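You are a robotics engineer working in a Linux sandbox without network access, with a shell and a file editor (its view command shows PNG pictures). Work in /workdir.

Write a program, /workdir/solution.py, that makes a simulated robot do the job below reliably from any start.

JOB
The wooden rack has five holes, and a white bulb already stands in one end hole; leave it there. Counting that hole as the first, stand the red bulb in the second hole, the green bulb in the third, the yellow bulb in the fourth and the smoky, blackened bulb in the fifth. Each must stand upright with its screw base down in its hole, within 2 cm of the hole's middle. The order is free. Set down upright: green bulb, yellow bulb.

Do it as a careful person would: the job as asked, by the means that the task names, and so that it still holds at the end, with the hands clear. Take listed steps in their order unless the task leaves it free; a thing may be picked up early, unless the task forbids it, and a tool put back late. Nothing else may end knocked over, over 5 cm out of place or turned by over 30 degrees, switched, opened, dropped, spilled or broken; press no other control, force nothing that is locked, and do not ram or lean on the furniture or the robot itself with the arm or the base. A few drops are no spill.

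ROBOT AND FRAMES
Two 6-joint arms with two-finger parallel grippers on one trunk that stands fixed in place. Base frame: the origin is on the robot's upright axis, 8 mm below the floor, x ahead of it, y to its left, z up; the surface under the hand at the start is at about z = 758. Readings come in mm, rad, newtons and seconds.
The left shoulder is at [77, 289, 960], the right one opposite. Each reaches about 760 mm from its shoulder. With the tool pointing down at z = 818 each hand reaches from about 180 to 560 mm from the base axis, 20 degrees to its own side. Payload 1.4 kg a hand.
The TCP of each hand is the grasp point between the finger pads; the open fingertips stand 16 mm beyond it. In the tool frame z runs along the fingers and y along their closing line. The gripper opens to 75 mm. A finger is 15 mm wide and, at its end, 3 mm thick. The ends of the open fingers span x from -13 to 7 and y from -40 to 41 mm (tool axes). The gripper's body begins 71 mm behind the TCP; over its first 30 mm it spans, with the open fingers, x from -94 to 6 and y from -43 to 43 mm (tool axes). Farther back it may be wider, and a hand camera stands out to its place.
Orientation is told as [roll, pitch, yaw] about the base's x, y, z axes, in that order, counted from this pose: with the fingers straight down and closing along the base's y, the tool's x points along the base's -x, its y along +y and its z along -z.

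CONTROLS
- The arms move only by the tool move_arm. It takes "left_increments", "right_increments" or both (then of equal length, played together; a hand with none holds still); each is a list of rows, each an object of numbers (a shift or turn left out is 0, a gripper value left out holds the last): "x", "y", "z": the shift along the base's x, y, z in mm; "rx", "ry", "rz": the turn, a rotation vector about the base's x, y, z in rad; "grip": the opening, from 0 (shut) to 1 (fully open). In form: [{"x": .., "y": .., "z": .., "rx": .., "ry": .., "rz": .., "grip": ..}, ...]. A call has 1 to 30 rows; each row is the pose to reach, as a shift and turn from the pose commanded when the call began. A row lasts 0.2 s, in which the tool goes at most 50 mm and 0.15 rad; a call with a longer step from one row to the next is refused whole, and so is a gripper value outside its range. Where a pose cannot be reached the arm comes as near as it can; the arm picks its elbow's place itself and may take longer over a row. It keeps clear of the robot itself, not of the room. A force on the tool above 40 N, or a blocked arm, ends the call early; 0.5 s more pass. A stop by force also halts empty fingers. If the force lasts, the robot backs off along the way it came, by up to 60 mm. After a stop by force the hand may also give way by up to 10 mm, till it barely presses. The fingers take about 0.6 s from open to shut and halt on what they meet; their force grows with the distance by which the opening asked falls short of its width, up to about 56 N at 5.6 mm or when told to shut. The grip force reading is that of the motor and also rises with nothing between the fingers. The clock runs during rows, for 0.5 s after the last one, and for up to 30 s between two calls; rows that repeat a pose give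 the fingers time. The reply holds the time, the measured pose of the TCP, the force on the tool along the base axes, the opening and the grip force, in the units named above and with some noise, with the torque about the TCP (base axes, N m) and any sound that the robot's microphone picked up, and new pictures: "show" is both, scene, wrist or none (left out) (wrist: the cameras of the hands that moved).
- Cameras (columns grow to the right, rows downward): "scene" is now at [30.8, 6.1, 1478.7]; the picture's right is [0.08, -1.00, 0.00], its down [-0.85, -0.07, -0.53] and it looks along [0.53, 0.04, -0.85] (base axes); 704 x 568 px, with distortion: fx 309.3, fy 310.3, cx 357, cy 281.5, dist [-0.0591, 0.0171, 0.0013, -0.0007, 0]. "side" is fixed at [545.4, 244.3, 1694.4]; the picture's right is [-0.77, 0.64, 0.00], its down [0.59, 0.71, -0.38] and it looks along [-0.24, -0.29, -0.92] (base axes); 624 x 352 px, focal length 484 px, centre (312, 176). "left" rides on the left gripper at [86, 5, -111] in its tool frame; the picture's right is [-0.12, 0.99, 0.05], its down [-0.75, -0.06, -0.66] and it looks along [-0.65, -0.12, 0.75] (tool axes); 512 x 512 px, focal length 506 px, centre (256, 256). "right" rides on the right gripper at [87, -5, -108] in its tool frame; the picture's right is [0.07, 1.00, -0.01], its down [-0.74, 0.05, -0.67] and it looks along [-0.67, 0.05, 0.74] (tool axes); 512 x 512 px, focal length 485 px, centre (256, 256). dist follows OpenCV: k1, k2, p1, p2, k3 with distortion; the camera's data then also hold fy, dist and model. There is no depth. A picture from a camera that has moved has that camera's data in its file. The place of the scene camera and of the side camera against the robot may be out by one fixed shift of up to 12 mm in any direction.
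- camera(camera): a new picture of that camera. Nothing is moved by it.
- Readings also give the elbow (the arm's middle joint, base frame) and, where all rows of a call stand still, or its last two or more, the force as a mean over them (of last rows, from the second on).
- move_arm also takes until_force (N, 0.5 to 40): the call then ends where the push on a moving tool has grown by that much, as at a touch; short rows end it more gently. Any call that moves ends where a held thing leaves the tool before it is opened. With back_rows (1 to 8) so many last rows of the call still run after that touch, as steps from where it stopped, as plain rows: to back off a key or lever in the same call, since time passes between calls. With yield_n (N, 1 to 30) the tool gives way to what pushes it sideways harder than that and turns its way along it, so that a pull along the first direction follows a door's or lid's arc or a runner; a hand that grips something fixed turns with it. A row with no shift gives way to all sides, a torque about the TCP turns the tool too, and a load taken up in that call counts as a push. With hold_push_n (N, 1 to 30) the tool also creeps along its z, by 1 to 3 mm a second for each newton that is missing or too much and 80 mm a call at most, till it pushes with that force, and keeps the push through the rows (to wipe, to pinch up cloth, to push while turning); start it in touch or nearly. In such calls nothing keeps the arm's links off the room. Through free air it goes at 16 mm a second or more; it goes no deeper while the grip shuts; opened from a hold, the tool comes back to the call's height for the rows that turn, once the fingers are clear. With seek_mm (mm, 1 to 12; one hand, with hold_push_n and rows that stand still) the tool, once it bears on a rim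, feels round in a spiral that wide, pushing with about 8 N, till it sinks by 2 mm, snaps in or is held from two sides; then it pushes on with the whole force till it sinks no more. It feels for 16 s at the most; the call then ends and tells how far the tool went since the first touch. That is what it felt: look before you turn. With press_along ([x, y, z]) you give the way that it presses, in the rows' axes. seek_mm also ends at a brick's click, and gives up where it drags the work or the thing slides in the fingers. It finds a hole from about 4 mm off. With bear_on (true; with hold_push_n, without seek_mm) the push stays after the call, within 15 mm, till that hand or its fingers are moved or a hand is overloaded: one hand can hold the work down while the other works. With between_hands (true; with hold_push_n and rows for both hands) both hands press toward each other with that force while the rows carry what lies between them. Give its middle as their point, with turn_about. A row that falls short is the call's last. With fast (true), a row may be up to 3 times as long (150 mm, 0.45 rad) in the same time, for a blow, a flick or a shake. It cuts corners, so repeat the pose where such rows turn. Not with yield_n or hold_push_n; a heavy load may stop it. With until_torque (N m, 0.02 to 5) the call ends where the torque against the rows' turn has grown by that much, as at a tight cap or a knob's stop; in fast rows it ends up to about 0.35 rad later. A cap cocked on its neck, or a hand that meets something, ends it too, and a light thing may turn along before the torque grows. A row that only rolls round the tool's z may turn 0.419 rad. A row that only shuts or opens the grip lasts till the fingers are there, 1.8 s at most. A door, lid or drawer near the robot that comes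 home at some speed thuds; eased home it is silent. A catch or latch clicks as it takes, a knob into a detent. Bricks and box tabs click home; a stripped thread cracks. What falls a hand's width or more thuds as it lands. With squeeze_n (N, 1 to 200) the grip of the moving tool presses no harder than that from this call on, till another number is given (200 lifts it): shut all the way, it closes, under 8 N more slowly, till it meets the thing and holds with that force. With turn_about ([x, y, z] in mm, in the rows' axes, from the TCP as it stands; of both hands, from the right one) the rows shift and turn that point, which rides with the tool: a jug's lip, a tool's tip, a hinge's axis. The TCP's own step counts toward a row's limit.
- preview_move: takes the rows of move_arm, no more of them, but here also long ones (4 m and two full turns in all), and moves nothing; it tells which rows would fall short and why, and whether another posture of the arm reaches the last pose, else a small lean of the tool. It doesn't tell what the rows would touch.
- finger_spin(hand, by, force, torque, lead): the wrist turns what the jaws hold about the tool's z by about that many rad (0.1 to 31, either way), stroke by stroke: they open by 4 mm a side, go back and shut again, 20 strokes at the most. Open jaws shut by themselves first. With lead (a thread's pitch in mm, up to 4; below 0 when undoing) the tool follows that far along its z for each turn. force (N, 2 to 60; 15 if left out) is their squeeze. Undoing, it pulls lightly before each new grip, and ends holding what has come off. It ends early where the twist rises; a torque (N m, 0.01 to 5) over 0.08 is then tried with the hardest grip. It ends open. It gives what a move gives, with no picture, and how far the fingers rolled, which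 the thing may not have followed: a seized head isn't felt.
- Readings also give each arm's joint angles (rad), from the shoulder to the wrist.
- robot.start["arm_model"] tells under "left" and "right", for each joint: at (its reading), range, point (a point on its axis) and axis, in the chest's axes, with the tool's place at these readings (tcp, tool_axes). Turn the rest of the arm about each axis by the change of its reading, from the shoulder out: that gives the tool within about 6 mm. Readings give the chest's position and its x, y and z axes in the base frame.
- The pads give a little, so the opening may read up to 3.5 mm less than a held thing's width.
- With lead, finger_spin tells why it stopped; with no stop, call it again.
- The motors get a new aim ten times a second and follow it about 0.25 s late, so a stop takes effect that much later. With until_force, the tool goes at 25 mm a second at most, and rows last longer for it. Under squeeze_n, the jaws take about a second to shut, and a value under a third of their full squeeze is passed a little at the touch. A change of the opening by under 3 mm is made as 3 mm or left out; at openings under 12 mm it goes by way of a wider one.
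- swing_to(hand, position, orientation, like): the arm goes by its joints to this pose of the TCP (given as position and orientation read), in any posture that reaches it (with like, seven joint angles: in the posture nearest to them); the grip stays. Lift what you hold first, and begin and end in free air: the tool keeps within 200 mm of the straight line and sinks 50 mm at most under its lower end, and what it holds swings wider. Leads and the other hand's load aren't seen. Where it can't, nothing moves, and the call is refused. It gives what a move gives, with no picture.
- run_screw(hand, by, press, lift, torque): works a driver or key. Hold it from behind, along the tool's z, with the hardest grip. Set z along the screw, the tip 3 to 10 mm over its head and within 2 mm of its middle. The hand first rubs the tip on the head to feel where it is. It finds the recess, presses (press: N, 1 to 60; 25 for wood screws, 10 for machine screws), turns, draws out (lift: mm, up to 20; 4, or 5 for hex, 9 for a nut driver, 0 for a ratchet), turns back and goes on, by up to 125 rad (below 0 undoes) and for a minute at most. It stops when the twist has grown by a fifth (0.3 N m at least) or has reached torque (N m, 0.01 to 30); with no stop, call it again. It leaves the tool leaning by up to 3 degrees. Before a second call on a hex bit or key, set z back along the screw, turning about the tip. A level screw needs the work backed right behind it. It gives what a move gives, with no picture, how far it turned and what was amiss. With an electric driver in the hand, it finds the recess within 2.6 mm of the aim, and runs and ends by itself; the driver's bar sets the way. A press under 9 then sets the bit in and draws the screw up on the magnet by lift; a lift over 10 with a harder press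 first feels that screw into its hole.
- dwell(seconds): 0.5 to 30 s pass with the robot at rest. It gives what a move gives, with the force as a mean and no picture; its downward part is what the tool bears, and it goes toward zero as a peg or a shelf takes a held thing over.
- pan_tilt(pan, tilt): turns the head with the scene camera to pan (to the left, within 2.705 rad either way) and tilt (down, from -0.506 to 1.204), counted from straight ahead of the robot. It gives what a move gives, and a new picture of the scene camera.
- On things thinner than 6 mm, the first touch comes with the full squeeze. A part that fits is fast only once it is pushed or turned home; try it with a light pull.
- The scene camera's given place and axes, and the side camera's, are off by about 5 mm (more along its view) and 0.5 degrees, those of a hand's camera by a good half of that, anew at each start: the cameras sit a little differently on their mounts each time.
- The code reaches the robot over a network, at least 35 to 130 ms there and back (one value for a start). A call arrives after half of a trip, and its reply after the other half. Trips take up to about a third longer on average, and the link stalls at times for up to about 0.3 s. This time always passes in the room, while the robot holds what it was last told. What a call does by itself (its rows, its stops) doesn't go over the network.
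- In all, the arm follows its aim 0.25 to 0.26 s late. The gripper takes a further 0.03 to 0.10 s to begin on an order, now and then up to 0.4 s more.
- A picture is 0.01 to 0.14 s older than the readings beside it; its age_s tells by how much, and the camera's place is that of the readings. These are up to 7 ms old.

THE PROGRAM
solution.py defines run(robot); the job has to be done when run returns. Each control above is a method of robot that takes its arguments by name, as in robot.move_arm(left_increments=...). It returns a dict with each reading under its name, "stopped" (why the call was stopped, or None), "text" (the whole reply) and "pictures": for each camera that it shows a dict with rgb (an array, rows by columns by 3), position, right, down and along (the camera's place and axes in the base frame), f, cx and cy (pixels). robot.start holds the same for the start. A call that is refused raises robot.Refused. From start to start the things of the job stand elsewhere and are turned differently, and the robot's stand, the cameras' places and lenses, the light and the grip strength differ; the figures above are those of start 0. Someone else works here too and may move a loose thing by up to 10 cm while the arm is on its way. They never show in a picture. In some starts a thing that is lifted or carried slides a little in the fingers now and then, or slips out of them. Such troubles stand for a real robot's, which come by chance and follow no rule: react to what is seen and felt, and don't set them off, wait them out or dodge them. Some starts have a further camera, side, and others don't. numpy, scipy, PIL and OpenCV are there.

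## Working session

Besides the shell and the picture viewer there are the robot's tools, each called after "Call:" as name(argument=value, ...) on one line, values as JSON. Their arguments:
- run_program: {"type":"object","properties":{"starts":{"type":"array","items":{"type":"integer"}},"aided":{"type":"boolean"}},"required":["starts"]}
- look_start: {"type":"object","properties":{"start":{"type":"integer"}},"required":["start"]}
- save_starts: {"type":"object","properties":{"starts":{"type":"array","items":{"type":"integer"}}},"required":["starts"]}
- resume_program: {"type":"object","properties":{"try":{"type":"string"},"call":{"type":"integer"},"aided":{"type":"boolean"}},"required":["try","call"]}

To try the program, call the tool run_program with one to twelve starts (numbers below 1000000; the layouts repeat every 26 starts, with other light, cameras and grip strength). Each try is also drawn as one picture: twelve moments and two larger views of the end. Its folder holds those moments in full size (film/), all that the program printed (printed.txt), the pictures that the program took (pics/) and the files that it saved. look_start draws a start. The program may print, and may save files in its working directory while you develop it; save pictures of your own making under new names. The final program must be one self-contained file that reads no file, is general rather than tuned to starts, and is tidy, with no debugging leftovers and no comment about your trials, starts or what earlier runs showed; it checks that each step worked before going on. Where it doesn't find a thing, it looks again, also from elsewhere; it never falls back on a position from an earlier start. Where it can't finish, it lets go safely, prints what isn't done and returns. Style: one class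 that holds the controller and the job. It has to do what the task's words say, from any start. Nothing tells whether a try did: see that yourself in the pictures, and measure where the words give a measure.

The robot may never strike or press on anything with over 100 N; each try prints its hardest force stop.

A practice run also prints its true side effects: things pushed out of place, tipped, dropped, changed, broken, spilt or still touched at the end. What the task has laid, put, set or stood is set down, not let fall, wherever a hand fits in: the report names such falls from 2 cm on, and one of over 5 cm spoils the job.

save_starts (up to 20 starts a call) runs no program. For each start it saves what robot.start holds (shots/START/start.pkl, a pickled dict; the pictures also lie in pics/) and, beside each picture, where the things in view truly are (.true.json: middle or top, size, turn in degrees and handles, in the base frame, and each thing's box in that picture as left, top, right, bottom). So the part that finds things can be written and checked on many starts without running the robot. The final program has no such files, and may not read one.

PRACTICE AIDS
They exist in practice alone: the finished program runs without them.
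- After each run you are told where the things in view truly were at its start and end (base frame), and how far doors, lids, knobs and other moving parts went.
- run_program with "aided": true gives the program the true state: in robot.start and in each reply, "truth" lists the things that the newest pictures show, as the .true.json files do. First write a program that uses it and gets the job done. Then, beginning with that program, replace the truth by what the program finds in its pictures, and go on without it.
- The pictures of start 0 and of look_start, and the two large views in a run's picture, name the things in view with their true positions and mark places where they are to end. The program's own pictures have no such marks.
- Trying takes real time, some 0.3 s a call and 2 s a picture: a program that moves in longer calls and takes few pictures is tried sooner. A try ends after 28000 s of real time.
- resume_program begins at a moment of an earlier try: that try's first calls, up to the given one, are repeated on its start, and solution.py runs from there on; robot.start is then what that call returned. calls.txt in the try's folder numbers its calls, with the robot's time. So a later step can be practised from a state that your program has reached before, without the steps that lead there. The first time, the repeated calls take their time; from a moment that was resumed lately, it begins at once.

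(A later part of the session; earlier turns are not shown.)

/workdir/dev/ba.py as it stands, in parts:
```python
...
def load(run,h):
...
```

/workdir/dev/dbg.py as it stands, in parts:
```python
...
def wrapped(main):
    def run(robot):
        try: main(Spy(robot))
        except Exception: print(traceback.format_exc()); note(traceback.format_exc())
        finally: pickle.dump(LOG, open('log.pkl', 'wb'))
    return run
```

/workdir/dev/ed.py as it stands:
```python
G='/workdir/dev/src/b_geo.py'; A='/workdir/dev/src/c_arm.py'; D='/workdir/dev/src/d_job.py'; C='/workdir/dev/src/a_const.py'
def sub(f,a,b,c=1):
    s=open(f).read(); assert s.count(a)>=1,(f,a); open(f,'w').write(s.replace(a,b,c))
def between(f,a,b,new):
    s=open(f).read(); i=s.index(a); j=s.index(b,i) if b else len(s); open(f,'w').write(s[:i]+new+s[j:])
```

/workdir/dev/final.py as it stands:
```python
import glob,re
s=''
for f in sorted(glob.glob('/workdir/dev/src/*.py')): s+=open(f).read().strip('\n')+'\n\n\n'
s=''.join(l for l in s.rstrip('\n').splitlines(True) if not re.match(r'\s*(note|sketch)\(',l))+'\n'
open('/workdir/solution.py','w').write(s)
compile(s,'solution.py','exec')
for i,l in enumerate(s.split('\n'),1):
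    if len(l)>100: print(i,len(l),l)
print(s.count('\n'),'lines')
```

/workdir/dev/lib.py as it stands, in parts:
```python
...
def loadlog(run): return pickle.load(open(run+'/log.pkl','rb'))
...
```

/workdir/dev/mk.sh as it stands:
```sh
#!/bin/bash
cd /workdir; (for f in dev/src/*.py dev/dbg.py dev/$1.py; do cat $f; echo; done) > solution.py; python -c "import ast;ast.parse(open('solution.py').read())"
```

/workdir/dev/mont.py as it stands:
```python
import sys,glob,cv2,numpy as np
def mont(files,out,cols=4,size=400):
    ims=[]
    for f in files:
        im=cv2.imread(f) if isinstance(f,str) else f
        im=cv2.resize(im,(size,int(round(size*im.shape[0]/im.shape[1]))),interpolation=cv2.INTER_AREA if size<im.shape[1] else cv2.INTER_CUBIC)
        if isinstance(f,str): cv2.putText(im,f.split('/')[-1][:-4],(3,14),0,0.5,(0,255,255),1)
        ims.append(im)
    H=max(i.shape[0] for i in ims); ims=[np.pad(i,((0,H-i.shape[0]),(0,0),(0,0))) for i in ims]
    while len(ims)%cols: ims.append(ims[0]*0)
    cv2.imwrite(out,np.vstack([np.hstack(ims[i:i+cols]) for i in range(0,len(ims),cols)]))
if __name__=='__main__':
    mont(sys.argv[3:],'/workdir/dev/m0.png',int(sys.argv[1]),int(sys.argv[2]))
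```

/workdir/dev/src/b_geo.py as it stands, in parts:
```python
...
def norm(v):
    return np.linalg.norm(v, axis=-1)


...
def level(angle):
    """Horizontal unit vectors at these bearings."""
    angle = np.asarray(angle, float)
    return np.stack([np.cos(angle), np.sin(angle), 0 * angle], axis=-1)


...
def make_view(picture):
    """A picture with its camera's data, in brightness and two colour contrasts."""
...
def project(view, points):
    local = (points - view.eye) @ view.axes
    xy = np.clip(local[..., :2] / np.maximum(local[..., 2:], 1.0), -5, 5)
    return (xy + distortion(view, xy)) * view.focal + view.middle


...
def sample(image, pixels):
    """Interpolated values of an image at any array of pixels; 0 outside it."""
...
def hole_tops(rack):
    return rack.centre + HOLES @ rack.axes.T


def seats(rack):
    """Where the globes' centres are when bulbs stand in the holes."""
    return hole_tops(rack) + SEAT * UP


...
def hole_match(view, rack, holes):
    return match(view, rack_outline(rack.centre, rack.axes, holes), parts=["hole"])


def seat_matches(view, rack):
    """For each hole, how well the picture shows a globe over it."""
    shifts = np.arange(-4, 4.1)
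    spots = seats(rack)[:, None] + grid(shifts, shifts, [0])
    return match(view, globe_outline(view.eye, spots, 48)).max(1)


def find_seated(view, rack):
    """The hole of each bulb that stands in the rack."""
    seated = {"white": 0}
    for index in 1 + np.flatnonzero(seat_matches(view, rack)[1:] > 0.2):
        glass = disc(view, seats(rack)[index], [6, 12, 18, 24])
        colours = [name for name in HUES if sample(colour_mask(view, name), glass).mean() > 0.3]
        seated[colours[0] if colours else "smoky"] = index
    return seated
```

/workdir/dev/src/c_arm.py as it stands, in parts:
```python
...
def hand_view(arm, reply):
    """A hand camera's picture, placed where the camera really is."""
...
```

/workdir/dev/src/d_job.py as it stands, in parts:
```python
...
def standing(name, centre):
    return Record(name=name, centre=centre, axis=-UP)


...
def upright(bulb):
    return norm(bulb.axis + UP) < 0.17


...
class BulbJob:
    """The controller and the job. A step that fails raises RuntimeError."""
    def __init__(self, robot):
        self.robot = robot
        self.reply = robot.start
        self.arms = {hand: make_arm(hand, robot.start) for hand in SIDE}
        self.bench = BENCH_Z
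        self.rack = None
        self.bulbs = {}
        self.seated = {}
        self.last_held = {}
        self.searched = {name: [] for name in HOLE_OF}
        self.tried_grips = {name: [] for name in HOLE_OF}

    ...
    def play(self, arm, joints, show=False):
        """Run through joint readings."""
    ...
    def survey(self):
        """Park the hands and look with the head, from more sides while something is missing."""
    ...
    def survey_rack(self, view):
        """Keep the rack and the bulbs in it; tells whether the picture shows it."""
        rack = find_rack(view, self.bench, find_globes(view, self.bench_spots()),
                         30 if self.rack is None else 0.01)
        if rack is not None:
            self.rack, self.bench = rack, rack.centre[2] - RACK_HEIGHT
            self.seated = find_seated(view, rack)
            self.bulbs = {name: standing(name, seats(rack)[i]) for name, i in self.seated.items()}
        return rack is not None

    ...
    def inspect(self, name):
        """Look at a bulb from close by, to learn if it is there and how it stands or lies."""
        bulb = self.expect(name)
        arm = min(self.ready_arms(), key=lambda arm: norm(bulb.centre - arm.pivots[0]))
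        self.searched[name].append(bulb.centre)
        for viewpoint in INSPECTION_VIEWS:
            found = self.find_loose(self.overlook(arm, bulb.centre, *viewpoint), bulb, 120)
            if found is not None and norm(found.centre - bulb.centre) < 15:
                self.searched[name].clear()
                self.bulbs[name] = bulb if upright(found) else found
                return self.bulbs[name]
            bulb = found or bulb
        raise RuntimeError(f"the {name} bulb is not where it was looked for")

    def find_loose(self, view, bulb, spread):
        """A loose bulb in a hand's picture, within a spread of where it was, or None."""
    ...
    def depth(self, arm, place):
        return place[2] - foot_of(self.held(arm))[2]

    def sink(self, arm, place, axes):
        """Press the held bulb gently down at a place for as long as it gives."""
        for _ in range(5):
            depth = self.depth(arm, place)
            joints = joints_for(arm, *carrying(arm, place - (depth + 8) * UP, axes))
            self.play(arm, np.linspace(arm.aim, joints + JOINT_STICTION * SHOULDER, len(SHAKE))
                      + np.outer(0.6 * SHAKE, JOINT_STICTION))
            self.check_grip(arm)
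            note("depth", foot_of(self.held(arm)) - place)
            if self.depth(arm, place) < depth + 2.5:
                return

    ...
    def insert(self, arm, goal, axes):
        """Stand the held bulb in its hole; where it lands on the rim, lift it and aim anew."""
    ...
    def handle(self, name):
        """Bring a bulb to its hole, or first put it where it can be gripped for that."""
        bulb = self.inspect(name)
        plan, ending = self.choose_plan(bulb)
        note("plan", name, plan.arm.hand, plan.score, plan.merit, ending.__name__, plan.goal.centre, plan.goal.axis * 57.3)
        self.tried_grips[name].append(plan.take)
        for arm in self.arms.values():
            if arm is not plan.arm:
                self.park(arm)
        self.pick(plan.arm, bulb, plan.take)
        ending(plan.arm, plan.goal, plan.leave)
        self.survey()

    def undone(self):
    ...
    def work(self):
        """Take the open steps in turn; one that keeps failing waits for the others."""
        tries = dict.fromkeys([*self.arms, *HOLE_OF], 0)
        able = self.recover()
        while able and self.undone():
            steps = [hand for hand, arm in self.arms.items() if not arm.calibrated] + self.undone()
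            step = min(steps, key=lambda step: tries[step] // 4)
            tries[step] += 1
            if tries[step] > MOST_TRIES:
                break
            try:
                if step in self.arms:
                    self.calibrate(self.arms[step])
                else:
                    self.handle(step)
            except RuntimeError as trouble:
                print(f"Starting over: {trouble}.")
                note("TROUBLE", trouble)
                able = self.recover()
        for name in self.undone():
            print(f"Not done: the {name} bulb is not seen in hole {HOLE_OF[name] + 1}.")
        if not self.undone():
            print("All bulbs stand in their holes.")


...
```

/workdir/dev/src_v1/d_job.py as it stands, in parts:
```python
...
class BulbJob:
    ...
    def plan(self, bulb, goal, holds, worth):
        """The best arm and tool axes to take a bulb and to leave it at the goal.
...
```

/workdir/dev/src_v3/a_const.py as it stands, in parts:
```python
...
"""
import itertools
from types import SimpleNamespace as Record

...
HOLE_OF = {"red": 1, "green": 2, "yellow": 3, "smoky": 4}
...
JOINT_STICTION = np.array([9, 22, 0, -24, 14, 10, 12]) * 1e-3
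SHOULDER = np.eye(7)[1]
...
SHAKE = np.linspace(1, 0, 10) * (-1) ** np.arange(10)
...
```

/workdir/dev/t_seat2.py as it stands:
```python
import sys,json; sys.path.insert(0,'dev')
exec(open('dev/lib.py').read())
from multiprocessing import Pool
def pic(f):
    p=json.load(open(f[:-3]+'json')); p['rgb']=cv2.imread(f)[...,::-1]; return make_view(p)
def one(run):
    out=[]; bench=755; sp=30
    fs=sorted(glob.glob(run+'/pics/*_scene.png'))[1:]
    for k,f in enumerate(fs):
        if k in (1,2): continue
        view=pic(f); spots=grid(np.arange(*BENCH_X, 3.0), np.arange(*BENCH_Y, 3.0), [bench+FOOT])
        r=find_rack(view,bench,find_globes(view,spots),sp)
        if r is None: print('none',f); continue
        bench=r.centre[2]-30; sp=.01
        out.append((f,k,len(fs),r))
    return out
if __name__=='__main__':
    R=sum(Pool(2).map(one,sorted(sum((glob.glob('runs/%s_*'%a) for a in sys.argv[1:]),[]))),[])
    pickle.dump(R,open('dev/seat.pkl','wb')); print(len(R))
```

```bash
cd /workdir && cut -c1-170 runs/022_start19/notes.txt | grep -v "held\|loose\|rack \[" | head -110
```

```text
#0 camera 4.00 36.05 0.81
#0 camera -1.00 37.75 0.69
#3 survey [498.7 -55.1 775.7] {'white': 0} {'red': array([390. , 157. , 820.2]), 'green': array([306. ,  -5. , 820.2]), 'yellow': array([ 363. , -101. ,  820.2]), 'smoky'
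#9 survey [498.9 -55.1 775.7] {'white': 0} {'red': array([390. , 157. , 820.2]), 'green': array([306. ,  -5. , 820.2]), 'yellow': array([ 366. , -104. ,  820.2]), 'smoky'
#9 cal left [2.8 3.  4.2 2.5] [ 0.2 -1.  -0.   0.3 -1.5  1.3  1.7] [-3.1  4.1 -0.1]
#15 survey [498.9 -55.1 775.7] {'white': 0} {'red': array([390. , 157. , 820.2]), 'green': array([306. ,  -5. , 820.2]), 'yellow': array([ 366. , -104. ,  820.2]), 'smoky
#15 cal right [1.7 2.4 4.1 1. ] [ 0.9 -0.8  0.   0.2 -0.8  1.6 -2.2] [ 0.4  4.9 -0.2]
#16 option red left 3.11 [505.7  12.5 828.2] [ -0.   -0.  -57.3] [ 15.8 -15.8  52.7] (1.00 0.93 0.91)
#16 option red right 3.25 [505.7  12.5 828.2] [ -0.   -0.  -57.3] [29.5 -0.  49.1] (1.00 1.00 1.00)
#16 plan red right 3.25 1.00 insert [505.7  12.5 828.2] [ -0.   -0.  -57.3]
#19 lined [-3.7  6.9 53. ]
#20 lined [-1.3  1.2 53.1]
#21 at grip [2.7 1.7 3.5]
#22 at grip [-1.6 -0.  -1.5]
#23 carry 17.45 [ 0.8 30.   0. ]
#26 hover [ 2.4 -0.7 10.1] [-0.4 -2.6  0. ] [-0.6 -0.6  0.  -8.4  1.9 -3.   1.6]
#27 hover [ 3.1  2.4 11.2] [0.  0.4 0. ] [ 0.3 -1.   0.  -1.5 -4.6 -1.7  0.8]
#28 PECK red 0 [ -1.6   0.2 -11.3]
#29 depth [  0.6   1.2 -22.6]
#30 depth [  2.2   1.9 -23.3]
#31 SEATED [  0.7   1.5 -22.2]
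#35 survey [498.8 -55.2 775.7] {'white': 0, 'red': 1} {'green': array([306. ,  -5. , 820.2]), 'yellow': array([ 366. , -104. ,  820.2]), 'smoky': array([ 348. , -320. ,  
#36 option green left 2.93 [498.8 -55.2 828.2] [ -0.   -0.  -57.3] [ 19.9 -19.9  49.9] (1.00 0.91 0.85)
#36 option green right 3.35 [498.8 -55.2 828.2] [ -0.   -0.  -57.3] [21.3 -0.  53.2] (1.00 1.00 1.00)
#36 plan green right 3.35 1.00 insert [498.8 -55.2 828.2] [ -0.   -0.  -57.3]
#38 lined [-1.6  4.6 53.9]
#39 lined [-0.6  0.2 54.1]
#40 at grip [-0.4  0.9 -0. ]
#41 carry 18.55 [0.8 0.  0. ]
#44 hover [ 3.   0.3 10. ] [-0.2 -1.4  0. ] [ 0.3 -0.8  0.  -1.7 -0.8  0.1  0.3]
#45 hover [ 1.9 -0.5  5.8] [-0.  -1.5  0. ] [ 0.8 -1.4  0.  -6.9  1.9 -1.4 -0.3]
#46 hover [1.5 0.2 6.2] [-0.5 -0.8  0. ] [ 0.8 -3.4  0.  -8.2  1.4 -2.   1.3]
#47 hover [ 5.   3.  11.3] [1.3 1.  0. ] [ 1.1 -2.9  0.  -4.1  0.2 -2.2  2.3]
#48 hover [3.6 1.8 9.9] [ 0.4  0.1 -0. ] [ 0.1 -3.1  0.  -3.3  0.8 -2.4  0.8]
#49 PECK green 0 [-1.8 -2.6 -9.6]
#50 depth [ -0.7  -1.1 -21.2]
#51 depth [  1.8   0.4 -22.1]
#52 SEATED [  1.6   0.7 -20.5]
#56 survey [498.  -55.2 775.7] {'white': 0, 'red': 1, 'green': 2} {'yellow': array([ 366. , -104. ,  820.2]), 'smoky': array([ 348. , -320. ,  820.2])}
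#57 option yellow left 2.34 [ 491.2 -122.8  828.2] [ -0.   -0.  -57.3] [ 22.6 -27.1  45.2] (1.00 0.66 0.73)
#57 option yellow right 3.45 [ 491.2 -122.8  828.2] [ -0.   -0.  -57.3] [29.5 -0.  49.1] (1.00 1.00 1.00)
#57 plan yellow right 3.45 1.00 insert [ 491.2 -122.8  828.2] [ -0.   -0.  -57.3]
#59 lined [-1.4  3.7 56.5]
#60 lined [ 0.2  0.3 54.5]
#61 at grip [-0.   0.   0.7]
#62 carry 18.55 [0.8 0.  0. ]
#65 hover [2.5 0.2 8.6] [-0.8 -0.9  0. ] [ 0.2 -2.2  0.  -3.  -2.4 -2.5  1.6]
#66 hover [3.9 1.  7.7] [1. 0. 0.] [-0.1 -3.2  0.  -4.3  1.  -2.4  0.4]
#67 hover [ 3.4  1.3 10.3] [-0.6  0.1  0. ] [ 0.4 -1.8  0.  -4.5  0.3 -2.1 -1.6]
#68 PECK yellow 0 [ 1.8  1.  -0.5]
#69 depth [ 2.4  2.5 -0.9]
#71 hover [ 5.3  1.6 11.8] [0.7 0.2 0. ] [-0.  -2.4  0.  -1.9 -1.8 -1.5  2.4]
#72 PECK yellow 1 [-2.1 -0.5 -8.6]
#73 depth [ -2.1   0.1 -21.4]
#74 depth [  0.8   1.8 -22.3]
#75 SEATED [  1.1  -1.9 -20.8]
#79 survey [497.8 -54.7 775.7] {'white': 0, 'red': 1, 'green': 2, 'yellow': 3} {'smoky': array([ 348. , -320. ,  820.2])}
#80 option smoky right 3.44 [ 484.2 -190.   828.2] [ -0.   -0.  -57.3] [29.5 -0.  49.1] (1.00 1.00 1.00)
#80 plan smoky right 3.44 1.00 insert [ 484.2 -190.   828.2] [ -0.   -0.  -57.3]
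#82 lined [ 5.3 -0.9 54. ]
#83 lined [ 1.8 -1.8 54.9]
#84 at grip [-1.7  0.7  1.7]
#85 carry 18.52 [0.2 0.  0. ]
#88 hover [5.3 1.5 8.6] [1.7 1.  0. ] [ 2.2 -4.4  0.  -3.1  0.   0.   0.6]
#89 hover [0.6 1.7 7.1] [-2.4  1.2  0. ] [ 0.9 -3.2  0.  -8.1  1.3 -1.7 -0.3]
#90 hover [ 4.6  0.6 10.8] [ 0.  -0.1 -0. ] [ 0.8 -1.7  0.  -7.   0.4 -1.6 -0.1]
#91 PECK smoky 0 [ 1.   1.9 -0.6]
#92 depth [ 1.7  2.  -0.6]
#94 hover [ 4.9  0.4 10.1] [ 0.7 -0.2  0. ] [ 0.2 -2.5  0.  -4.6  0.7 -2.3 -0.6]
#95 PECK smoky 1 [ -2.8  -0.5 -10.2]
#96 depth [ -1.6  -0.9 -20.6]
#97 depth [ -1.5   0.7 -22. ]
#98 SEATED [ -1.7   1.4 -21.2]
#102 survey [497.6 -54.5 775.7] {'white': 0, 'red': 1, 'green': 2, 'yellow': 3, 'smoky': 4} {}
```

```bash
cd /workdir && awk '{d=$2-p; p=$2; printf "%s:%.1f%s ",$1,d,($4=="pan_tilt"?"P\n":"")}' runs/021_start19/calls.txt; ls runs/021_start19/pics | grep png | tr '\n' ' '; cat > dev/t_force.py <<'EOF'
import pickle,glob,sys,re,numpy as np
np.set_printoptions(suppress=True,precision=0,linewidth=200)
for run in sorted(sum((glob.glob('runs/%s_*'%a) for a in sys.argv[1:]),[])):
    L=pickle.load(open(run+'/log.pkl','rb')); F={'PECK':[],'depth':[],'hover':[],'SEATED':[]}
    for l in open(run+'/notes.txt'):
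        w=l.split()
        if len(w)<3: continue
        if w[1]=='plan': hand=w[3]
        if w[1] in F: F[w[1]].append(L[int(w[0][1:])][2][hand+'_contact_force'])
    print(run[5:],*[(k,int(np.linalg.norm(v,axis=1).max())) for k,v in F.items()],np.linalg.norm(F['depth'],axis=1)[:12], np.array(F['depth'])[np.linalg.norm(F['depth'],axis=1).argmax()])
EOF
echo; python dev/t_force.py 017 020 022
```

```text
1:3.5 2:4.3 3:1.4P
 4:8.7 5:4.4 6:5.1 7:3.7 8:5.8 9:1.1P
 10:7.6 11:4.2 12:5.2 13:3.9 14:5.6 15:1.1P
 16:6.9 17:6.5 18:5.0 19:3.4 20:2.9 21:4.0 22:3.2 23:2.0 24:3.8 25:4.7 26:3.7 27:3.4 28:2.9 29:2.6 30:4.3 31:3.8 32:3.5 33:3.6 34:3.4 35:3.6 36:2.8 37:2.5 38:2.6 39:2.6 40:1.2 41:1.4 42:2.2 43:6.0 44:1.0P
 45:8.0 46:5.4 47:3.4 48:2.9 49:4.0 50:1.9 51:4.0 52:4.8 53:3.8 54:3.6 55:2.8 56:2.4 57:3.7 58:4.4 59:4.6 60:2.2 61:2.6 62:1.2 63:1.3 64:2.0 65:5.8 66:1.0P
 67:8.1 68:7.3 69:4.6 70:3.4 71:2.9 72:4.0 73:2.0 74:4.1 75:4.3 76:3.7 77:3.4 78:2.9 79:2.6 80:2.6 81:1.2 82:1.5 83:2.3 84:6.2 85:1.1P
 86:7.2 87:5.5 88:3.3 89:4.0 90:3.1 91:1.9 92:3.9 93:4.2 94:3.8 95:3.4 96:2.7 97:2.7 98:2.6 99:2.6 100:1.2 101:1.4 102:2.3 103:5.8 104:1.1P
 105:5.9 106:4.6 107:3.4 108:3.0 109:4.0 110:1.9 111:4.0 112:4.8 113:3.7 114:2.9 115:2.5 116:2.6 117:1.2 118:1.4 119:2.0 120:5.8 121:1.0P
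 000_left.png 000_right.png 000_scene.png 000_side.png 004_scene.png 005_left.png 007_left.png 008_left.png 010_left.png 013_scene.png 014_right.png 016_right.png 017_right.png 019_right.png 022_scene.png 023_left.png 028_right.png 030_right.png 031_right.png 033_right.png 037_right.png 039_right.png 040_right.png 044_right.png 046_right.png 047_right.png 049_right.png 050_right.png 052_right.png 058_right.png 063_scene.png 064_right.png 067_right.png 068_right.png 069_right.png 073_right.png 075_right.png 076_right.png 081_right.png 082_right.png 086_right.png 091_scene.png 092_left.png 096_right.png 097_right.png 098_right.png 102_right.png 103_right.png 104_right.png 109_right.png 114_scene.png 115_right.png 117_right.png 118_right.png 120_right.png 123_right.png 124_right.png 125_right.png 131_right.png 136_scene.png 137_right.png 139_right.png 140_right.png 141_right.png 145_right.png 146_right.png 151_right.png 155_scene.png 
017_start11 ('PECK', 9) ('depth', 9) ('hover', 12) ('SEATED', 7) [8. 7. 4. 8. 2. 4. 4. 9.] [ 6. -0.  8.]
017_start12 ('PECK', 10) ('depth', 9) ('hover', 6) ('SEATED', 8) [ 3.  9.  2. 10.  3.  5.  2.  7.] [ 7. -5.  4.]
017_start2 ('PECK', 8) ('depth', 7) ('hover', 7) ('SEATED', 8) [3. 7. 8. 6. 2. 6. 6. 7.] [6. 3. 3.]
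017_start4 ('PECK', 7) ('depth', 9) ('hover', 10) ('SEATED', 4) [ 9.  9.  4.  5.  5. 10.  6.  5.] [8. 4. 4.]
017_start53 ('PECK', 3) ('depth', 8) ('hover', 11) ('SEATED', 12) [4. 8. 7. 5. 4. 9. 5. 5.] [6. 2. 6.]
017_start9 ('PECK', 4) ('depth', 10) ('hover', 9) ('SEATED', 8) [ 1.  6.  5.  4.  8.  4.  3.  4. 10.] [8. 2. 6.]
020_start130 ('PECK', 7) ('depth', 9) ('hover', 6) ('SEATED', 9) [1. 9. 7. 8. 4. 7. 9. 2. 5.] [ 5. -4.  7.]
020_start133 ('PECK', 9) ('depth', 7) ('hover', 7) ('SEATED', 8) [2. 6. 7. 4. 4. 2. 6. 2. 7.] [2. 1. 7.]
020_start137 ('PECK', 12) ('depth', 9) ('hover', 5) ('SEATED', 11) [ 4.  9. 10.  9.  3.  4.  4.  7.] [ 8. -5.  3.]
020_start142 ('PECK', 10) ('depth', 8) ('hover', 12) ('SEATED', 8) [2. 6. 7. 8. 6. 3. 6. 3. 9.] [7. 1. 5.]
020_start780036 ('PECK', 7) ('depth', 9) ('hover', 9) ('SEATED', 9) [5. 7. 6. 9. 6. 6. 6. 7.] [ 6. -4.  5.]
020_start982214 ('PECK', 9) ('depth', 9) ('hover', 4) ('SEATED', 7) [2. 4. 5. 4. 9. 3. 7. 6. 4. 9.] [5. 4. 6.]
022_start19 ('PECK', 9) ('depth', 7) ('hover', 4) ('SEATED', 7) [5. 5. 6. 8. 6. 3. 5. 6. 2. 7.] [4. 2. 6.]
022_start23 ('PECK', 10) ('depth', 11) ('hover', 6) ('SEATED', 9) [ 8.  8.  3.  6.  6. 11.  5.  4.  3.  8.  5.  8.] [ 7. -5.  8.]
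022_start45 ('PECK', 7) ('depth', 6) ('hover', 6) ('SEATED', 9) [2. 6. 3. 5. 2. 6. 2. 7. 5.] [-0. -2.  6.]
022_start49 ('PECK', 13) ('depth', 12) ('hover', 7) ('SEATED', 9) [5. 9. 5. 6. 5. 5. 4. 1. 7. 1. 8. 7.] [11. -3.  5.]
```

```bash
cd /workdir && cat > dev/t_seat3.py <<'EOF'
import sys,json; sys.path.insert(0,'dev')
exec(open('dev/t_seat2.py').read().split("if __name__")[0])
R=pickle.load(open('dev/seat.pkl','rb')); F={0:[],1:[]}; N={0:[],1:[]}; crops={0:[],1:[]}
for f,k,n,r in R:
    view=pic(f); rev=any(s in f for s in ('start23/','start49/'))
    full=(k==n-1) or (rev and k>=6)
    sm=seat_matches(view,r); seated=find_seated(view,r)
    for i in range(1,5):
        if i<4 and i in seated.values(): continue
        h=hole_tops(r)[i]; ring=level(np.arange(12)*np.pi/6)
        inn=sample(view.tone,project(view,h+np.multiply.outer([3,6,9],ring))).reshape(-1,3)
        out=sample(view.tone,project(view,h+np.multiply.outer([21,25],ring))).reshape(-1,3)
        a,b=inn.mean(0),np.median(out,0)
        s=seats(r)[i][None]
        lab=int(full and i==4)
        F[lab].append([sm[i],a[0]/b[0],norm(a[1:])/a[0]/(norm(b[1:])/b[0]),inn[:,0].max()/b[0],norm(a[1:])/a[0],hole_match(view,r,[i])]); N[lab].append((f,i))
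for lab in F:
    A=np.array(F[lab])*100; print(lab,len(A)); print(np.percentile(A,[0,2,10,50,90,98,100],axis=0))
EOF
python dev/t_seat3.py
```

```text
0 423
[[-15.   26.2 121.4  29.5  51.9  62.1]
 [-12.8  29.7 124.4  34.7  54.9  71.1]
 [ -9.8  33.1 128.9  40.9  60.2  74.8]
 [ -3.7  37.  137.9  46.1  78.4  80.3]
 [  1.7  40.  150.9  51.9  97.2  85.4]
 [  4.8  42.1 158.6  54.5 102.   87.7]
 [  7.2  44.1 164.8  61.2 105.5  88.8]]
1 75
[[ 15.6  54.9   8.5  62.8   3.8  40.1]
 [ 16.1  56.3  12.8  69.5   6.   43.2]
 [ 17.   59.4  20.9  76.9  10.7  45.9]
 [ 30.3  64.1  32.   84.2  17.6  56.4]
 [ 40.8  73.2  44.2  96.2  26.6  64.5]
 [ 44.9  76.3  48.5  99.4  27.8  66.9]
 [ 45.4  78.3  49.7 102.   28.   71.5]]
```

```bash
cd /workdir && P=runs/021_start19/pics; python dev/mont.py 3 450 $P/075_right.png $P/076_right.png $P/081_right.png $P/086_right.png $P/104_right.png $P/109_right.png; ls runs/021_start19/film; cat $P/076_right.json; python - <<'EOF'
import pickle
L=pickle.load(open('/workdir/runs/022_start19/log.pkl','rb'))
print(L[50][2]['text']); 
for r in L[50][1]['right_increments']: print({k:round(v,3) for k,v in r.items()})
EOF
```

```text
00_0s.png
01_27s.png
02_55s.png
03_79s.png
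04_108s.png
05_139s.png
06_165s.png
07_212s.png
08_256s.png
09_309s.png
10_372s.png
11_427s.png
{"position": [440.6, -155.9, 930.1], "right": [-0.869, 0.4947, -0.0061], "down": [0.3305, 0.5896, 0.737], "along": [0.3681, 0.6385, -0.6758], "f": 474.5, "cx": 256.0, "cy": 256.0, "age_s": 0.08}clock: 193.7
left_position: [251.5, 462.1, 1016.1]
left_orientation: [0.134, -0.166, -0.038]
left_contact_force: [-0.1, -0.9, -1.4]
left_wrist_torque: [0.01, -0.01, 0.02]
left_finger_gap: 75.1
left_gripper_force: 0.0
left_joint angles: [-0.592, -0.134, 0.0, 1.799, 1.265, 1.583, -0.621]
left_elbow: [46.8, 291.0, 1221.9]
right_position: [491.7, -62.0, 818.7]
right_orientation: [0.061, -0.309, 0.984]
right_contact_force: [-5.2, -2.3, 0.4]
right_wrist_torque: [0.0, -0.03, 0.02]
right_finger_gap: 56.5
right_gripper_force: 31.1
right_joint angles: [0.476, 0.906, 0.0, 1.147, 0.845, 1.37, -0.49]
right_elbow: [261.9, -194.9, 1123.0]
right joints allow a turn about the tool's z of: [2.618, -1.571]
chest position: [0.1, 0.1, 960.0]
chest axes: [[1.0, 0.0, 0.0], [0.0, 1.0, 0.0], [0.0, 0.0, 1.0]]
head pan, tilt: [-0.002, 1.0]
{'x': -0.694, 'y': 1.798, 'z': -2.624, 'rx': -0.008, 'ry': 0.006, 'rz': -0.003}
{'x': 0.731, 'y': -1.399, 'z': 1.226, 'rx': 0.008, 'ry': -0.007, 'rz': 0.002}
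{'x': -0.244, 'y': 1.83, 'z': -4.246, 'rx': -0.004, 'ry': 0.001, 'rz': -0.002}
{'x': 0.869, 'y': -0.574, 'z': -1.545, 'rx': 0.008, 'ry': -0.009, 'rz': 0.002}
{'x': 0.185, 'y': 1.85, 'z': -5.857, 'rx': -0.001, 'ry': -0.004, 'rz': -0.002}
{'x': 0.986, 'y': 0.241, 'z': -4.312, 'rx': 0.008, 'ry': -0.012, 'rz': 0.001}
{'x': 0.591, 'y': 1.857, 'z': -7.455, 'rx': 0.003, 'ry': -0.009, 'rz': -0.001}
{'x': 1.083, 'y': 1.048, 'z': -7.073, 'rx': 0.008, 'ry': -0.014, 'rz': 0.001}
{'x': 0.975, 'y': 1.853, 'z': -9.041, 'rx': 0.006, 'ry': -0.014, 'rz': -0.0}
{'x': 1.159, 'y': 1.847, 'z': -9.829, 'rx': 0.008, 'ry': -0.016, 'rz': 0.0}
```

View /workdir/dev/m0.png

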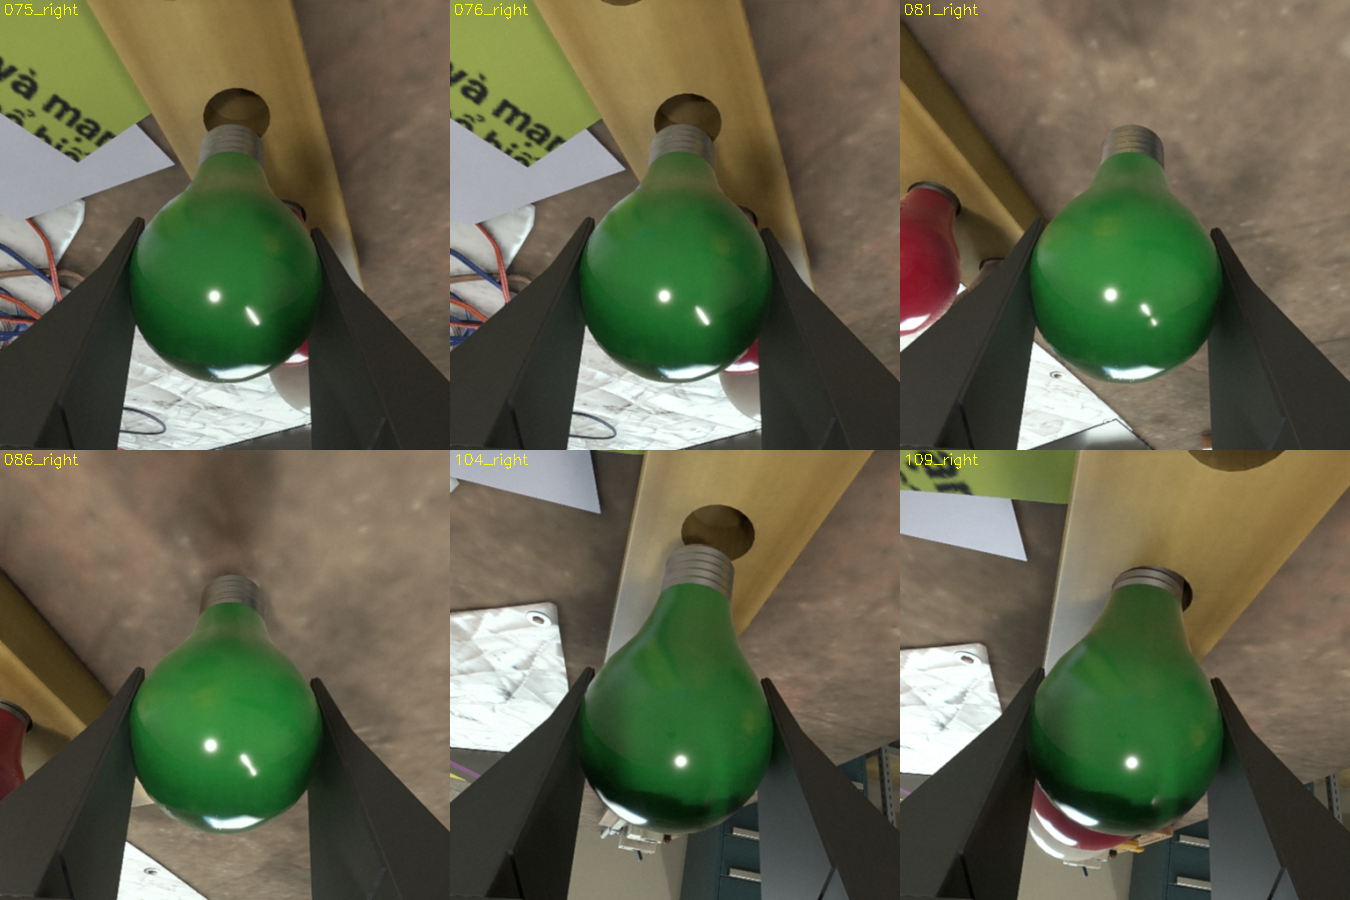

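```bash
cd /workdir && cat > solution.py <<'EOF'
def run(robot):
    s = robot.start
    print([l for l in s["text"].split("\n") if l.startswith("right_") or "stop" in l or "sound" in l])
    r = robot.camera(camera="right")
    print([(t["name"], t.get("centre") or t.get("top"), t.get("tilt")) for t in r.get("truth", []) if "bulb" in t["name"]])
EOF
```

```text
(no output)
```

Call:
resume_program(try="021_start19", call=55, aided=true)

```text
start 19: the program ran to its end; ended at 210 s after 1 calls; force stops 0; side effects: green bulb is still touched; picture: runs/023_start19/film.png
truly, at the start (base frame, mm): red bulb middle [384.0, 152.0, 792.0], turned -96.0 degrees; wooden bulb rack middle [493.0, -60.0, 756.0], turned -96.0 degrees; green bulb middle [299.0, -9.0, 792.0], turned 151.0 degrees; yellow bulb middle [358.0, -107.0, 792.0], turned -96.0 degrees; blackened bulb middle [344.0, -326.0, 792.0], turned -81.0 degrees; empty hole of the bulb rack top [480.0, -195.0, 749.0], turned -96.0 degrees; white bulb middle [506.0, 75.0, 801.0], turned 14.0 degrees; test clamp lid middle [426.0, 580.0, 777.0], turned to -0.0 degrees (shut 0.0, open 100.0); white banner offcut middle [690.0, -339.0, 741.0], its own corners [[548.0, -30.0, 741.0], [732.0, -656.0, 741.0], [787.0, -641.0, 741.0], [723.0, -124.0, 743.0]], 100% lying open
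truly, at the end (base frame, mm): red bulb middle [500.0, 8.0, 801.0], turned -118.0 degrees; wooden bulb rack middle [493.0, -60.0, 756.0], turned -96.0 degrees; green bulb middle [493.0, -60.0, 811.0], turned 129.0 degrees; yellow bulb middle [358.0, -107.0, 792.0], turned -96.0 degrees; blackened bulb middle [344.0, -326.0, 792.0], turned -81.0 degrees; empty hole of the bulb rack top [480.0, -195.0, 749.0], turned -96.0 degrees; white bulb middle [505.0, 76.0, 801.0], turned 14.0 degrees; test clamp lid middle [426.0, 580.0, 777.0], turned to -0.0 degrees (shut 0.0, open 100.0); white banner offcut middle [690.0, -339.0, 741.0], its own corners [[548.0, -30.0, 741.0], [732.0, -656.0, 741.0], [787.0, -641.0, 741.0], [723.0, -124.0, 743.0]], 100% lying open; long red wire middle [786.0, 80.0, 752.0]; taped brown cord middle [831.0, -24.0, 746.0]; looped blue wire middle [844.0, 80.0, 744.0]; thin blue wire middle [812.0, 143.0, 749.0]; short blue wire middle [837.0, 123.0, 755.0]; bright blue wire middle [828.0, 145.0, 751.0]; pale red wire middle [839.0, 127.0, 749.0]
truly, parts that move: test clamp lid turns from 0 (shut) to 100 (open) degrees: -0 at the start, -0 to -0 on the way, -0 at the end
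['right_position: [490.1, -62.6, 829.3]', 'right_orientation: [0.051, -0.223, 0.992]', 'right_contact_force: [-4.7, -1.7, 0.9]', 'right_wrist_torque: [0.03, -0.01, -0.01]', 'right_finger_gap: 56.5', 'right_gripper_force: 31.7', 'right_joint angles: [0.496, 0.972, 0.0, 0.976, 1.019, 1.421, -0.487]', 'right_elbow: [270.0, -187.1, 1108.9]']
[('red bulb', [500.0, 8.0, 801.0], 0), ('wooden bulb rack', [493.0, -60.0, 756.0], 0), ('green bulb', [493.0, -60.0, 811.0], 3), ('yellow bulb', [358.0, -107.0, 792.0], 0), ('blackened bulb', [344.0, -326.0, 792.0], 0), ('empty hole of the bulb rack', [480.0, -195.0, 749.0], None), ('white bulb', [505.0, 76.0, 801.0], 0)]
```

Call:
resume_program(try="021_start19", call=56, aided=true)

```text
start 19: the program ran to its end; ended at 212 s after 1 calls; force stops 1, the hardest at 40 N; side effects: green bulb is still touched; picture: runs/024_start19/film.png
truly, at the start (base frame, mm): red bulb middle [384.0, 152.0, 792.0], turned -96.0 degrees; wooden bulb rack middle [493.0, -60.0, 756.0], turned -96.0 degrees; green bulb middle [299.0, -9.0, 792.0], turned 151.0 degrees; yellow bulb middle [358.0, -107.0, 792.0], turned -96.0 degrees; blackened bulb middle [344.0, -326.0, 792.0], turned -81.0 degrees; empty hole of the bulb rack top [480.0, -195.0, 749.0], turned -96.0 degrees; white bulb middle [506.0, 75.0, 801.0], turned 14.0 degrees; test clamp lid middle [426.0, 580.0, 777.0], turned to -0.0 degrees (shut 0.0, open 100.0); white banner offcut middle [690.0, -339.0, 741.0], its own corners [[548.0, -30.0, 741.0], [732.0, -656.0, 741.0], [787.0, -641.0, 741.0], [723.0, -124.0, 743.0]], 100% lying open
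truly, at the end (base frame, mm): red bulb middle [499.0, 7.0, 801.0], turned -118.0 degrees; wooden bulb rack middle [493.0, -60.0, 756.0], turned -96.0 degrees; green bulb middle [493.0, -59.0, 802.0], turned 129.0 degrees; yellow bulb middle [358.0, -107.0, 792.0], turned -96.0 degrees; blackened bulb middle [344.0, -326.0, 792.0], turned -81.0 degrees; empty hole of the bulb rack top [480.0, -195.0, 749.0], turned -96.0 degrees; white bulb middle [504.0, 76.0, 801.0], turned 14.0 degrees; white banner offcut middle [690.0, -339.0, 741.0], its own corners [[548.0, -30.0, 741.0], [732.0, -656.0, 741.0], [787.0, -641.0, 741.0], [723.0, -124.0, 743.0]], 100% lying open; test clamp lid middle [426.0, 580.0, 777.0], turned to -0.0 degrees (shut 0.0, open 100.0); long red wire middle [786.0, 80.0, 752.0]; taped brown cord middle [831.0, -24.0, 746.0]; looped blue wire middle [844.0, 80.0, 744.0]; thin blue wire middle [812.0, 143.0, 749.0]; short blue wire middle [837.0, 123.0, 755.0]; bright blue wire middle [828.0, 145.0, 751.0]; pale red wire middle [839.0, 127.0, 749.0]
truly, parts that move: test clamp lid turns from 0 (shut) to 100 (open) degrees: -0 at the start, -0 to -0 on the way, -0 at the end
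['right_position: [491.2, -62.6, 820.3]', 'right_orientation: [0.047, -0.223, 0.988]', 'right_contact_force: [0.5, 1.2, 0.6]', 'right_wrist_torque: [0.01, 0.01, -0.03]', 'right_finger_gap: 56.5', 'right_gripper_force: 31.7', 'right_joint angles: [0.496, 0.983, 0.0, 0.995, 0.99, 1.424, -0.485]', 'right_elbow: [271.0, -186.1, 1105.9]', 'stops so far: 1, the hardest at 40 N', 'stopped in row 10 (right hand): the force on the tool passed its limit at 40 N (the readings are from after the stop); the commanded pose is now the measured one']
[('red bulb', [499.0, 7.0, 801.0], 0), ('wooden bulb rack', [493.0, -60.0, 756.0], 0), ('green bulb', [493.0, -59.0, 802.0], 3), ('yellow bulb', [358.0, -107.0, 792.0], 0), ('blackened bulb', [344.0, -326.0, 792.0], 0), ('empty hole of the bulb rack', [480.0, -195.0, 749.0], None), ('white bulb', [504.0, 76.0, 801.0], 0)]
```

```bash
cd /workdir && cat > /tmp/e4.py <<'EOF'
import sys,re; sys.path.insert(0,'/workdir/dev')
from ed import *
sub(C,'import itertools\n','import contextlib\nimport itertools\n')
sub(D,'''            self.play(arm, np.linspace(arm.aim, joints + JOINT_STICTION * SHOULDER, len(SHAKE))
                      + np.outer(0.6 * SHAKE, JOINT_STICTION))
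''','''            way = np.linspace(arm.aim, joints + JOINT_STICTION * SHOULDER, len(SHAKE))
            with contextlib.suppress(RuntimeError):  # a stop means that it gives no more
                self.play(arm, way + np.outer(0.6 * SHAKE, JOINT_STICTION))
''')
sub(D,'if self.depth(arm, place) < depth + 2.5:','if self.reply["stopped"] or self.depth(arm, place) < depth + 2.5:')
sub(G,'''def find_seated(view, rack):
    """The hole of each bulb that stands in the rack."""
    seated = {"white": 0}
    for index in 1 + np.flatnonzero(seat_matches(view, rack)[1:] > 0.2):
''','''def grey_holes(view, rack):
    """Which holes are greyer than the wood round them, as with a screw base in them."""
    def saturation(radii):
        rings = np.multiply.outer(radii, level(np.arange(12) * np.pi / 6)).reshape(-1, 3)
        tone = np.median(sample(view.tone, project(view, hole_tops(rack)[:, None] + rings)), 1)
        return norm(tone[:, 1:]) / (tone[:, 0] + 1)

    return saturation([3, 6, 9]) < 0.85 * saturation([21, 25])


def find_seated(view, rack):
    """The hole of each bulb that stands in the rack."""
    seated, signs = {"white": 0}, seat_matches(view, rack) + 0.15 * grey_holes(view, rack)
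    for index in 1 + np.flatnonzero(signs[1:] > 0.2):
''')
sub(D,'''        self.seated = {}
''','''        self.seated = {}
        self.confirmed = {}
''')
sub(D,'''self.seated = find_seated(view, rack)''','''self.seated = {**self.confirmed, **find_seated(view, rack)}''')
sub(D,'''                self.searched[name].clear()
''','''                self.searched[name].clear()
                if upright(found) and norm(found.centre - seats(self.rack)[HOLE_OF[name]]) < 12:
                    self.confirmed[name] = HOLE_OF[name]
''')
sub(D,'''        bulb = self.inspect(name)
        plan, ending''','''        bulb = self.inspect(name)
        if name in self.confirmed:
            return
        plan, ending''')
sub(D,'''        ending(plan.arm, plan.goal, plan.leave)
        self.survey()
''','''        ending(plan.arm, plan.goal, plan.leave)
''')
sub(D,'''                    self.handle(step)
''','''                    self.handle(step)
                    self.survey()
''')
sub(D,'''        """Look at a bulb from close by, to learn if it is there and how it stands or lies."""
''','''        """Look at a bulb from close by: if it is there, stands or lies, or is in its hole."""
''')
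EOF
python /tmp/e4.py; python dev/final.py; cat > dev/t_seat4.py <<'EOF'
import sys,json; sys.path.insert(0,'dev')
exec(open('dev/t_seat2.py').read().split("if __name__")[0])
bad=0
for f,k,n,r in pickle.load(open('dev/seat.pkl','rb')):
    view=pic(f); full=(k==n-1) or (any(s in f for s in ('start23/','start49/')) and k>=6)
    s=find_seated(view,r); g=grey_holes(view,r)
    if ('smoky' in s)!=full or g[4]!=full or any(HOLE_OF.get(a,0)!=b for a,b in s.items()): print(f,s,g); bad+=1
print('wrong',bad)
EOF
python dev/t_seat4.py
cat > dev/x8.py <<'EOF'
_find_seated = find_seated
def find_seated(view, rack):
    s = _find_seated(view, rack); s.pop("smoky", None); return s
run = wrapped(run)
EOF
dev/mk.sh x8
```

```text
1447 lines
wrong 0
```

Call:
run_program(starts=[23,49,18], aided=true)

```text
start 23: the program ran to its end; ended at 340 s after 92 calls; force stops 0; side effects: none; picture: runs/025_start23/film.png
truly, at the start (base frame, mm): red bulb middle [347.0, 175.0, 803.0], turned 177.0 degrees; wooden bulb rack middle [536.0, -22.0, 766.0], turned 87.0 degrees; green bulb middle [441.0, 185.0, 803.0], turned -100.0 degrees; yellow bulb middle [337.0, 30.0, 803.0], turned 97.0 degrees; blackened bulb middle [369.0, -107.0, 803.0], turned 87.0 degrees; empty hole of the bulb rack top [542.0, 114.0, 759.0], turned 87.0 degrees; white bulb middle [530.0, -157.0, 811.0], turned 87.0 degrees
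truly, at the end (base frame, mm): red bulb middle [532.0, -91.0, 811.0], turned 102.0 degrees; wooden bulb rack middle [536.0, -22.0, 766.0], turned 87.0 degrees; green bulb middle [537.0, -22.0, 811.0], turned -116.0 degrees; yellow bulb middle [540.0, 47.0, 811.0], turned 112.0 degrees; blackened bulb middle [542.0, 114.0, 811.0], turned 118.0 degrees; empty hole of the bulb rack top [542.0, 114.0, 759.0], turned 87.0 degrees; white bulb middle [530.0, -157.0, 811.0], turned 87.0 degrees; red holder tail middle [424.0, -633.0, 756.0]; test clamp lid middle [453.0, 657.0, 788.0], turned to -0.0 degrees (shut 0.0, open 100.0); black lamp holder middle [349.0, -716.0, 770.0], turned -13.0 degrees; red wire end middle [453.0, -748.0, 753.0], turned -111.0 degrees
truly, parts that move: test clamp lid turns from 0 (shut) to 100 (open) degrees: -0 at the start, -0 to -0 on the way, -0 at the end
All bulbs stand in their holes.

start 49: the program ran to its end; ended at 347 s after 94 calls; force stops 0; side effects: none; picture: runs/025_start49/film.png
truly, at the start (base frame, mm): red bulb middle [347.0, 175.0, 803.0], turned 177.0 degrees; wooden bulb rack middle [536.0, -22.0, 766.0], turned 87.0 degrees; green bulb middle [441.0, 185.0, 803.0], turned -100.0 degrees; yellow bulb middle [337.0, 30.0, 803.0], turned 97.0 degrees; blackened bulb middle [369.0, -107.0, 803.0], turned 87.0 degrees; empty hole of the bulb rack top [542.0, 114.0, 759.0], turned 87.0 degrees; white bulb middle [530.0, -158.0, 811.0], turned 87.0 degrees; taped-off cord end middle [709.0, 127.0, 757.0], turned -116.0 degrees
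truly, at the end (base frame, mm): red bulb middle [533.0, -91.0, 811.0], turned 118.0 degrees; wooden bulb rack middle [536.0, -22.0, 766.0], turned 87.0 degrees; green bulb middle [537.0, -22.0, 811.0], turned -116.0 degrees; yellow bulb middle [539.0, 47.0, 811.0], turned 112.0 degrees; blackened bulb middle [542.0, 115.0, 811.0], turned 118.0 degrees; empty hole of the bulb rack top [542.0, 114.0, 759.0], turned 87.0 degrees; white bulb middle [530.0, -158.0, 811.0], turned 87.0 degrees; red holder tail middle [423.0, -633.0, 756.0]; test clamp lid middle [453.0, 657.0, 788.0], turned to -0.0 degrees (shut 0.0, open 100.0); black lamp holder middle [349.0, -717.0, 770.0], turned -13.0 degrees
truly, parts that move: test clamp lid turns from 0 (shut) to 100 (open) degrees: -0 at the start, -0 to -0 on the way, -0 at the end
All bulbs stand in their holes.

start 18: the program ran to its end; ended at 344 s after 94 calls; force stops 0; side effects: none; picture: runs/025_start18/film.png
truly, at the start (base frame, mm): red bulb middle [478.0, 296.0, 794.0], turned -85.0 degrees; wooden bulb rack middle [577.0, -7.0, 757.0], turned -91.0 degrees; green bulb middle [453.0, -1.0, 794.0], turned 175.0 degrees; yellow bulb middle [366.0, -57.0, 794.0], turned -168.0 degrees; blackened bulb middle [440.0, -217.0, 794.0], turned 91.0 degrees; empty hole of the bulb rack top [575.0, -143.0, 750.0], turned -91.0 degrees; white bulb middle [577.0, 129.0, 802.0], turned 21.0 degrees; test clamp lid middle [453.0, 624.0, 779.0], turned to -0.0 degrees (shut 0.0, open 100.0)
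truly, at the end (base frame, mm): red bulb middle [580.0, 60.0, 802.0], turned -105.0 degrees; wooden bulb rack middle [580.0, -7.0, 757.0], turned -89.0 degrees; green bulb middle [578.0, -5.0, 802.0], turned 174.0 degrees; yellow bulb middle [581.0, -75.0, 802.0], turned 176.0 degrees; blackened bulb middle [581.0, -143.0, 802.0], turned 98.0 degrees; empty hole of the bulb rack top [581.0, -143.0, 750.0], turned -89.0 degrees; white bulb middle [577.0, 129.0, 802.0], turned 23.0 degrees; test clamp lid middle [453.0, 624.0, 779.0], turned to -0.0 degrees (shut 0.0, open 100.0); red holder tail middle [471.0, -666.0, 747.0]; black lamp holder middle [400.0, -752.0, 761.0], turned -11.0 degrees
truly, parts that move: test clamp lid turns from 0 (shut) to 100 (open) degrees: -0 at the start, -0 to -0 on the way, -0 at the end
All bulbs stand in their holes.
```

```bash
cd /workdir && for r in runs/025_*; do grep "loose smoky" $r/notes.txt | tail -2 | cut -c1-150; done; cat > dev/t_conf.py <<'EOF'
import sys,re; sys.path.insert(0,'dev')
exec(open('dev/lib.py').read())
V=lambda s,i=0:np.array(re.findall(r'\[([^\]]*)\]',s)[i].split(),float)
from multiprocessing import Pool
LAST=[None]
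def note(*a): pass
def sketch(v,b): LAST[0]=b
def one(run):
    L=loadlog(run); out=[]
    job=BulbJob(Record(start=L[0][2]))
    job.survey_rack(make_view([x for x in L if x[0]=='pan_tilt'][0][2]['pictures']['scene']))
    for l in open(run+'/notes.txt'):
        w=l.split()
        if len(w)>2 and w[1]=='cal':
            arm=job.arms[w[2]]; arm.offsets,arm.shift=np.radians(V(l,1)),V(l,2); n=int(w[0][1:])
            for k in (n-5,n-3):
                if arm.hand in L[k][2].get('pictures',{}):
                    seat=seats(job.rack)[4]; job.find_loose(hand_view(arm,L[k][2]),standing('smoky',seat),12); b=LAST[0]
                    if b: out.append((b.match,norm(b.centre-seat)))
    return out
R=sum(Pool(2).map(one,sorted(sum((glob.glob('runs/%s_*'%a) for a in sys.argv[1:]),[]))),[])
print(len(R),[(round(float(a),2),round(b)) for a,b in sorted(R)[-8:]])
EOF
time python dev/t_conf.py 017 020 022 025
```

```text
#91 loose smoky ([-14.    0.2   9. ] [  0.1  -0.2 -57.3] 0.35) (0.04 0.18 0.06 0.15)
#92 loose smoky ([ 0.1 -0.6  0.4] [  0.7  -0.3 -57.3] 0.39) (0.11 0.09 0.21 0.10)
#74 loose smoky ([-0.8 -0.7  0.7] [  2.2  -0.8 -57.3] 0.47) (-0.01 0.08 -0.00 -0.01)
#90 loose smoky ([-11.   -2.3   9.7] [  0.7   0.8 -57.3] 0.42) (0.25 0.19 0.13 0.16)
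#76 loose smoky ([0.3 0.3 0.1] [  0.7  -2.1 -57.3] 0.55) (0.04 0.06 0.09 0.01)
#92 loose smoky ([-11.6   2.2   9.2] [  0.3   0.1 -57.3] 0.47) (0.22 0.28 0.23 0.15)
43 [(0.16, 9), (0.16, 16), (0.17, 12), (0.17, 16), (0.17, 14), (0.19, 8), (0.2, 15), (0.32, 13)]
real	0m19.348s
user	0m31.684s
sys	0m4.210s
```

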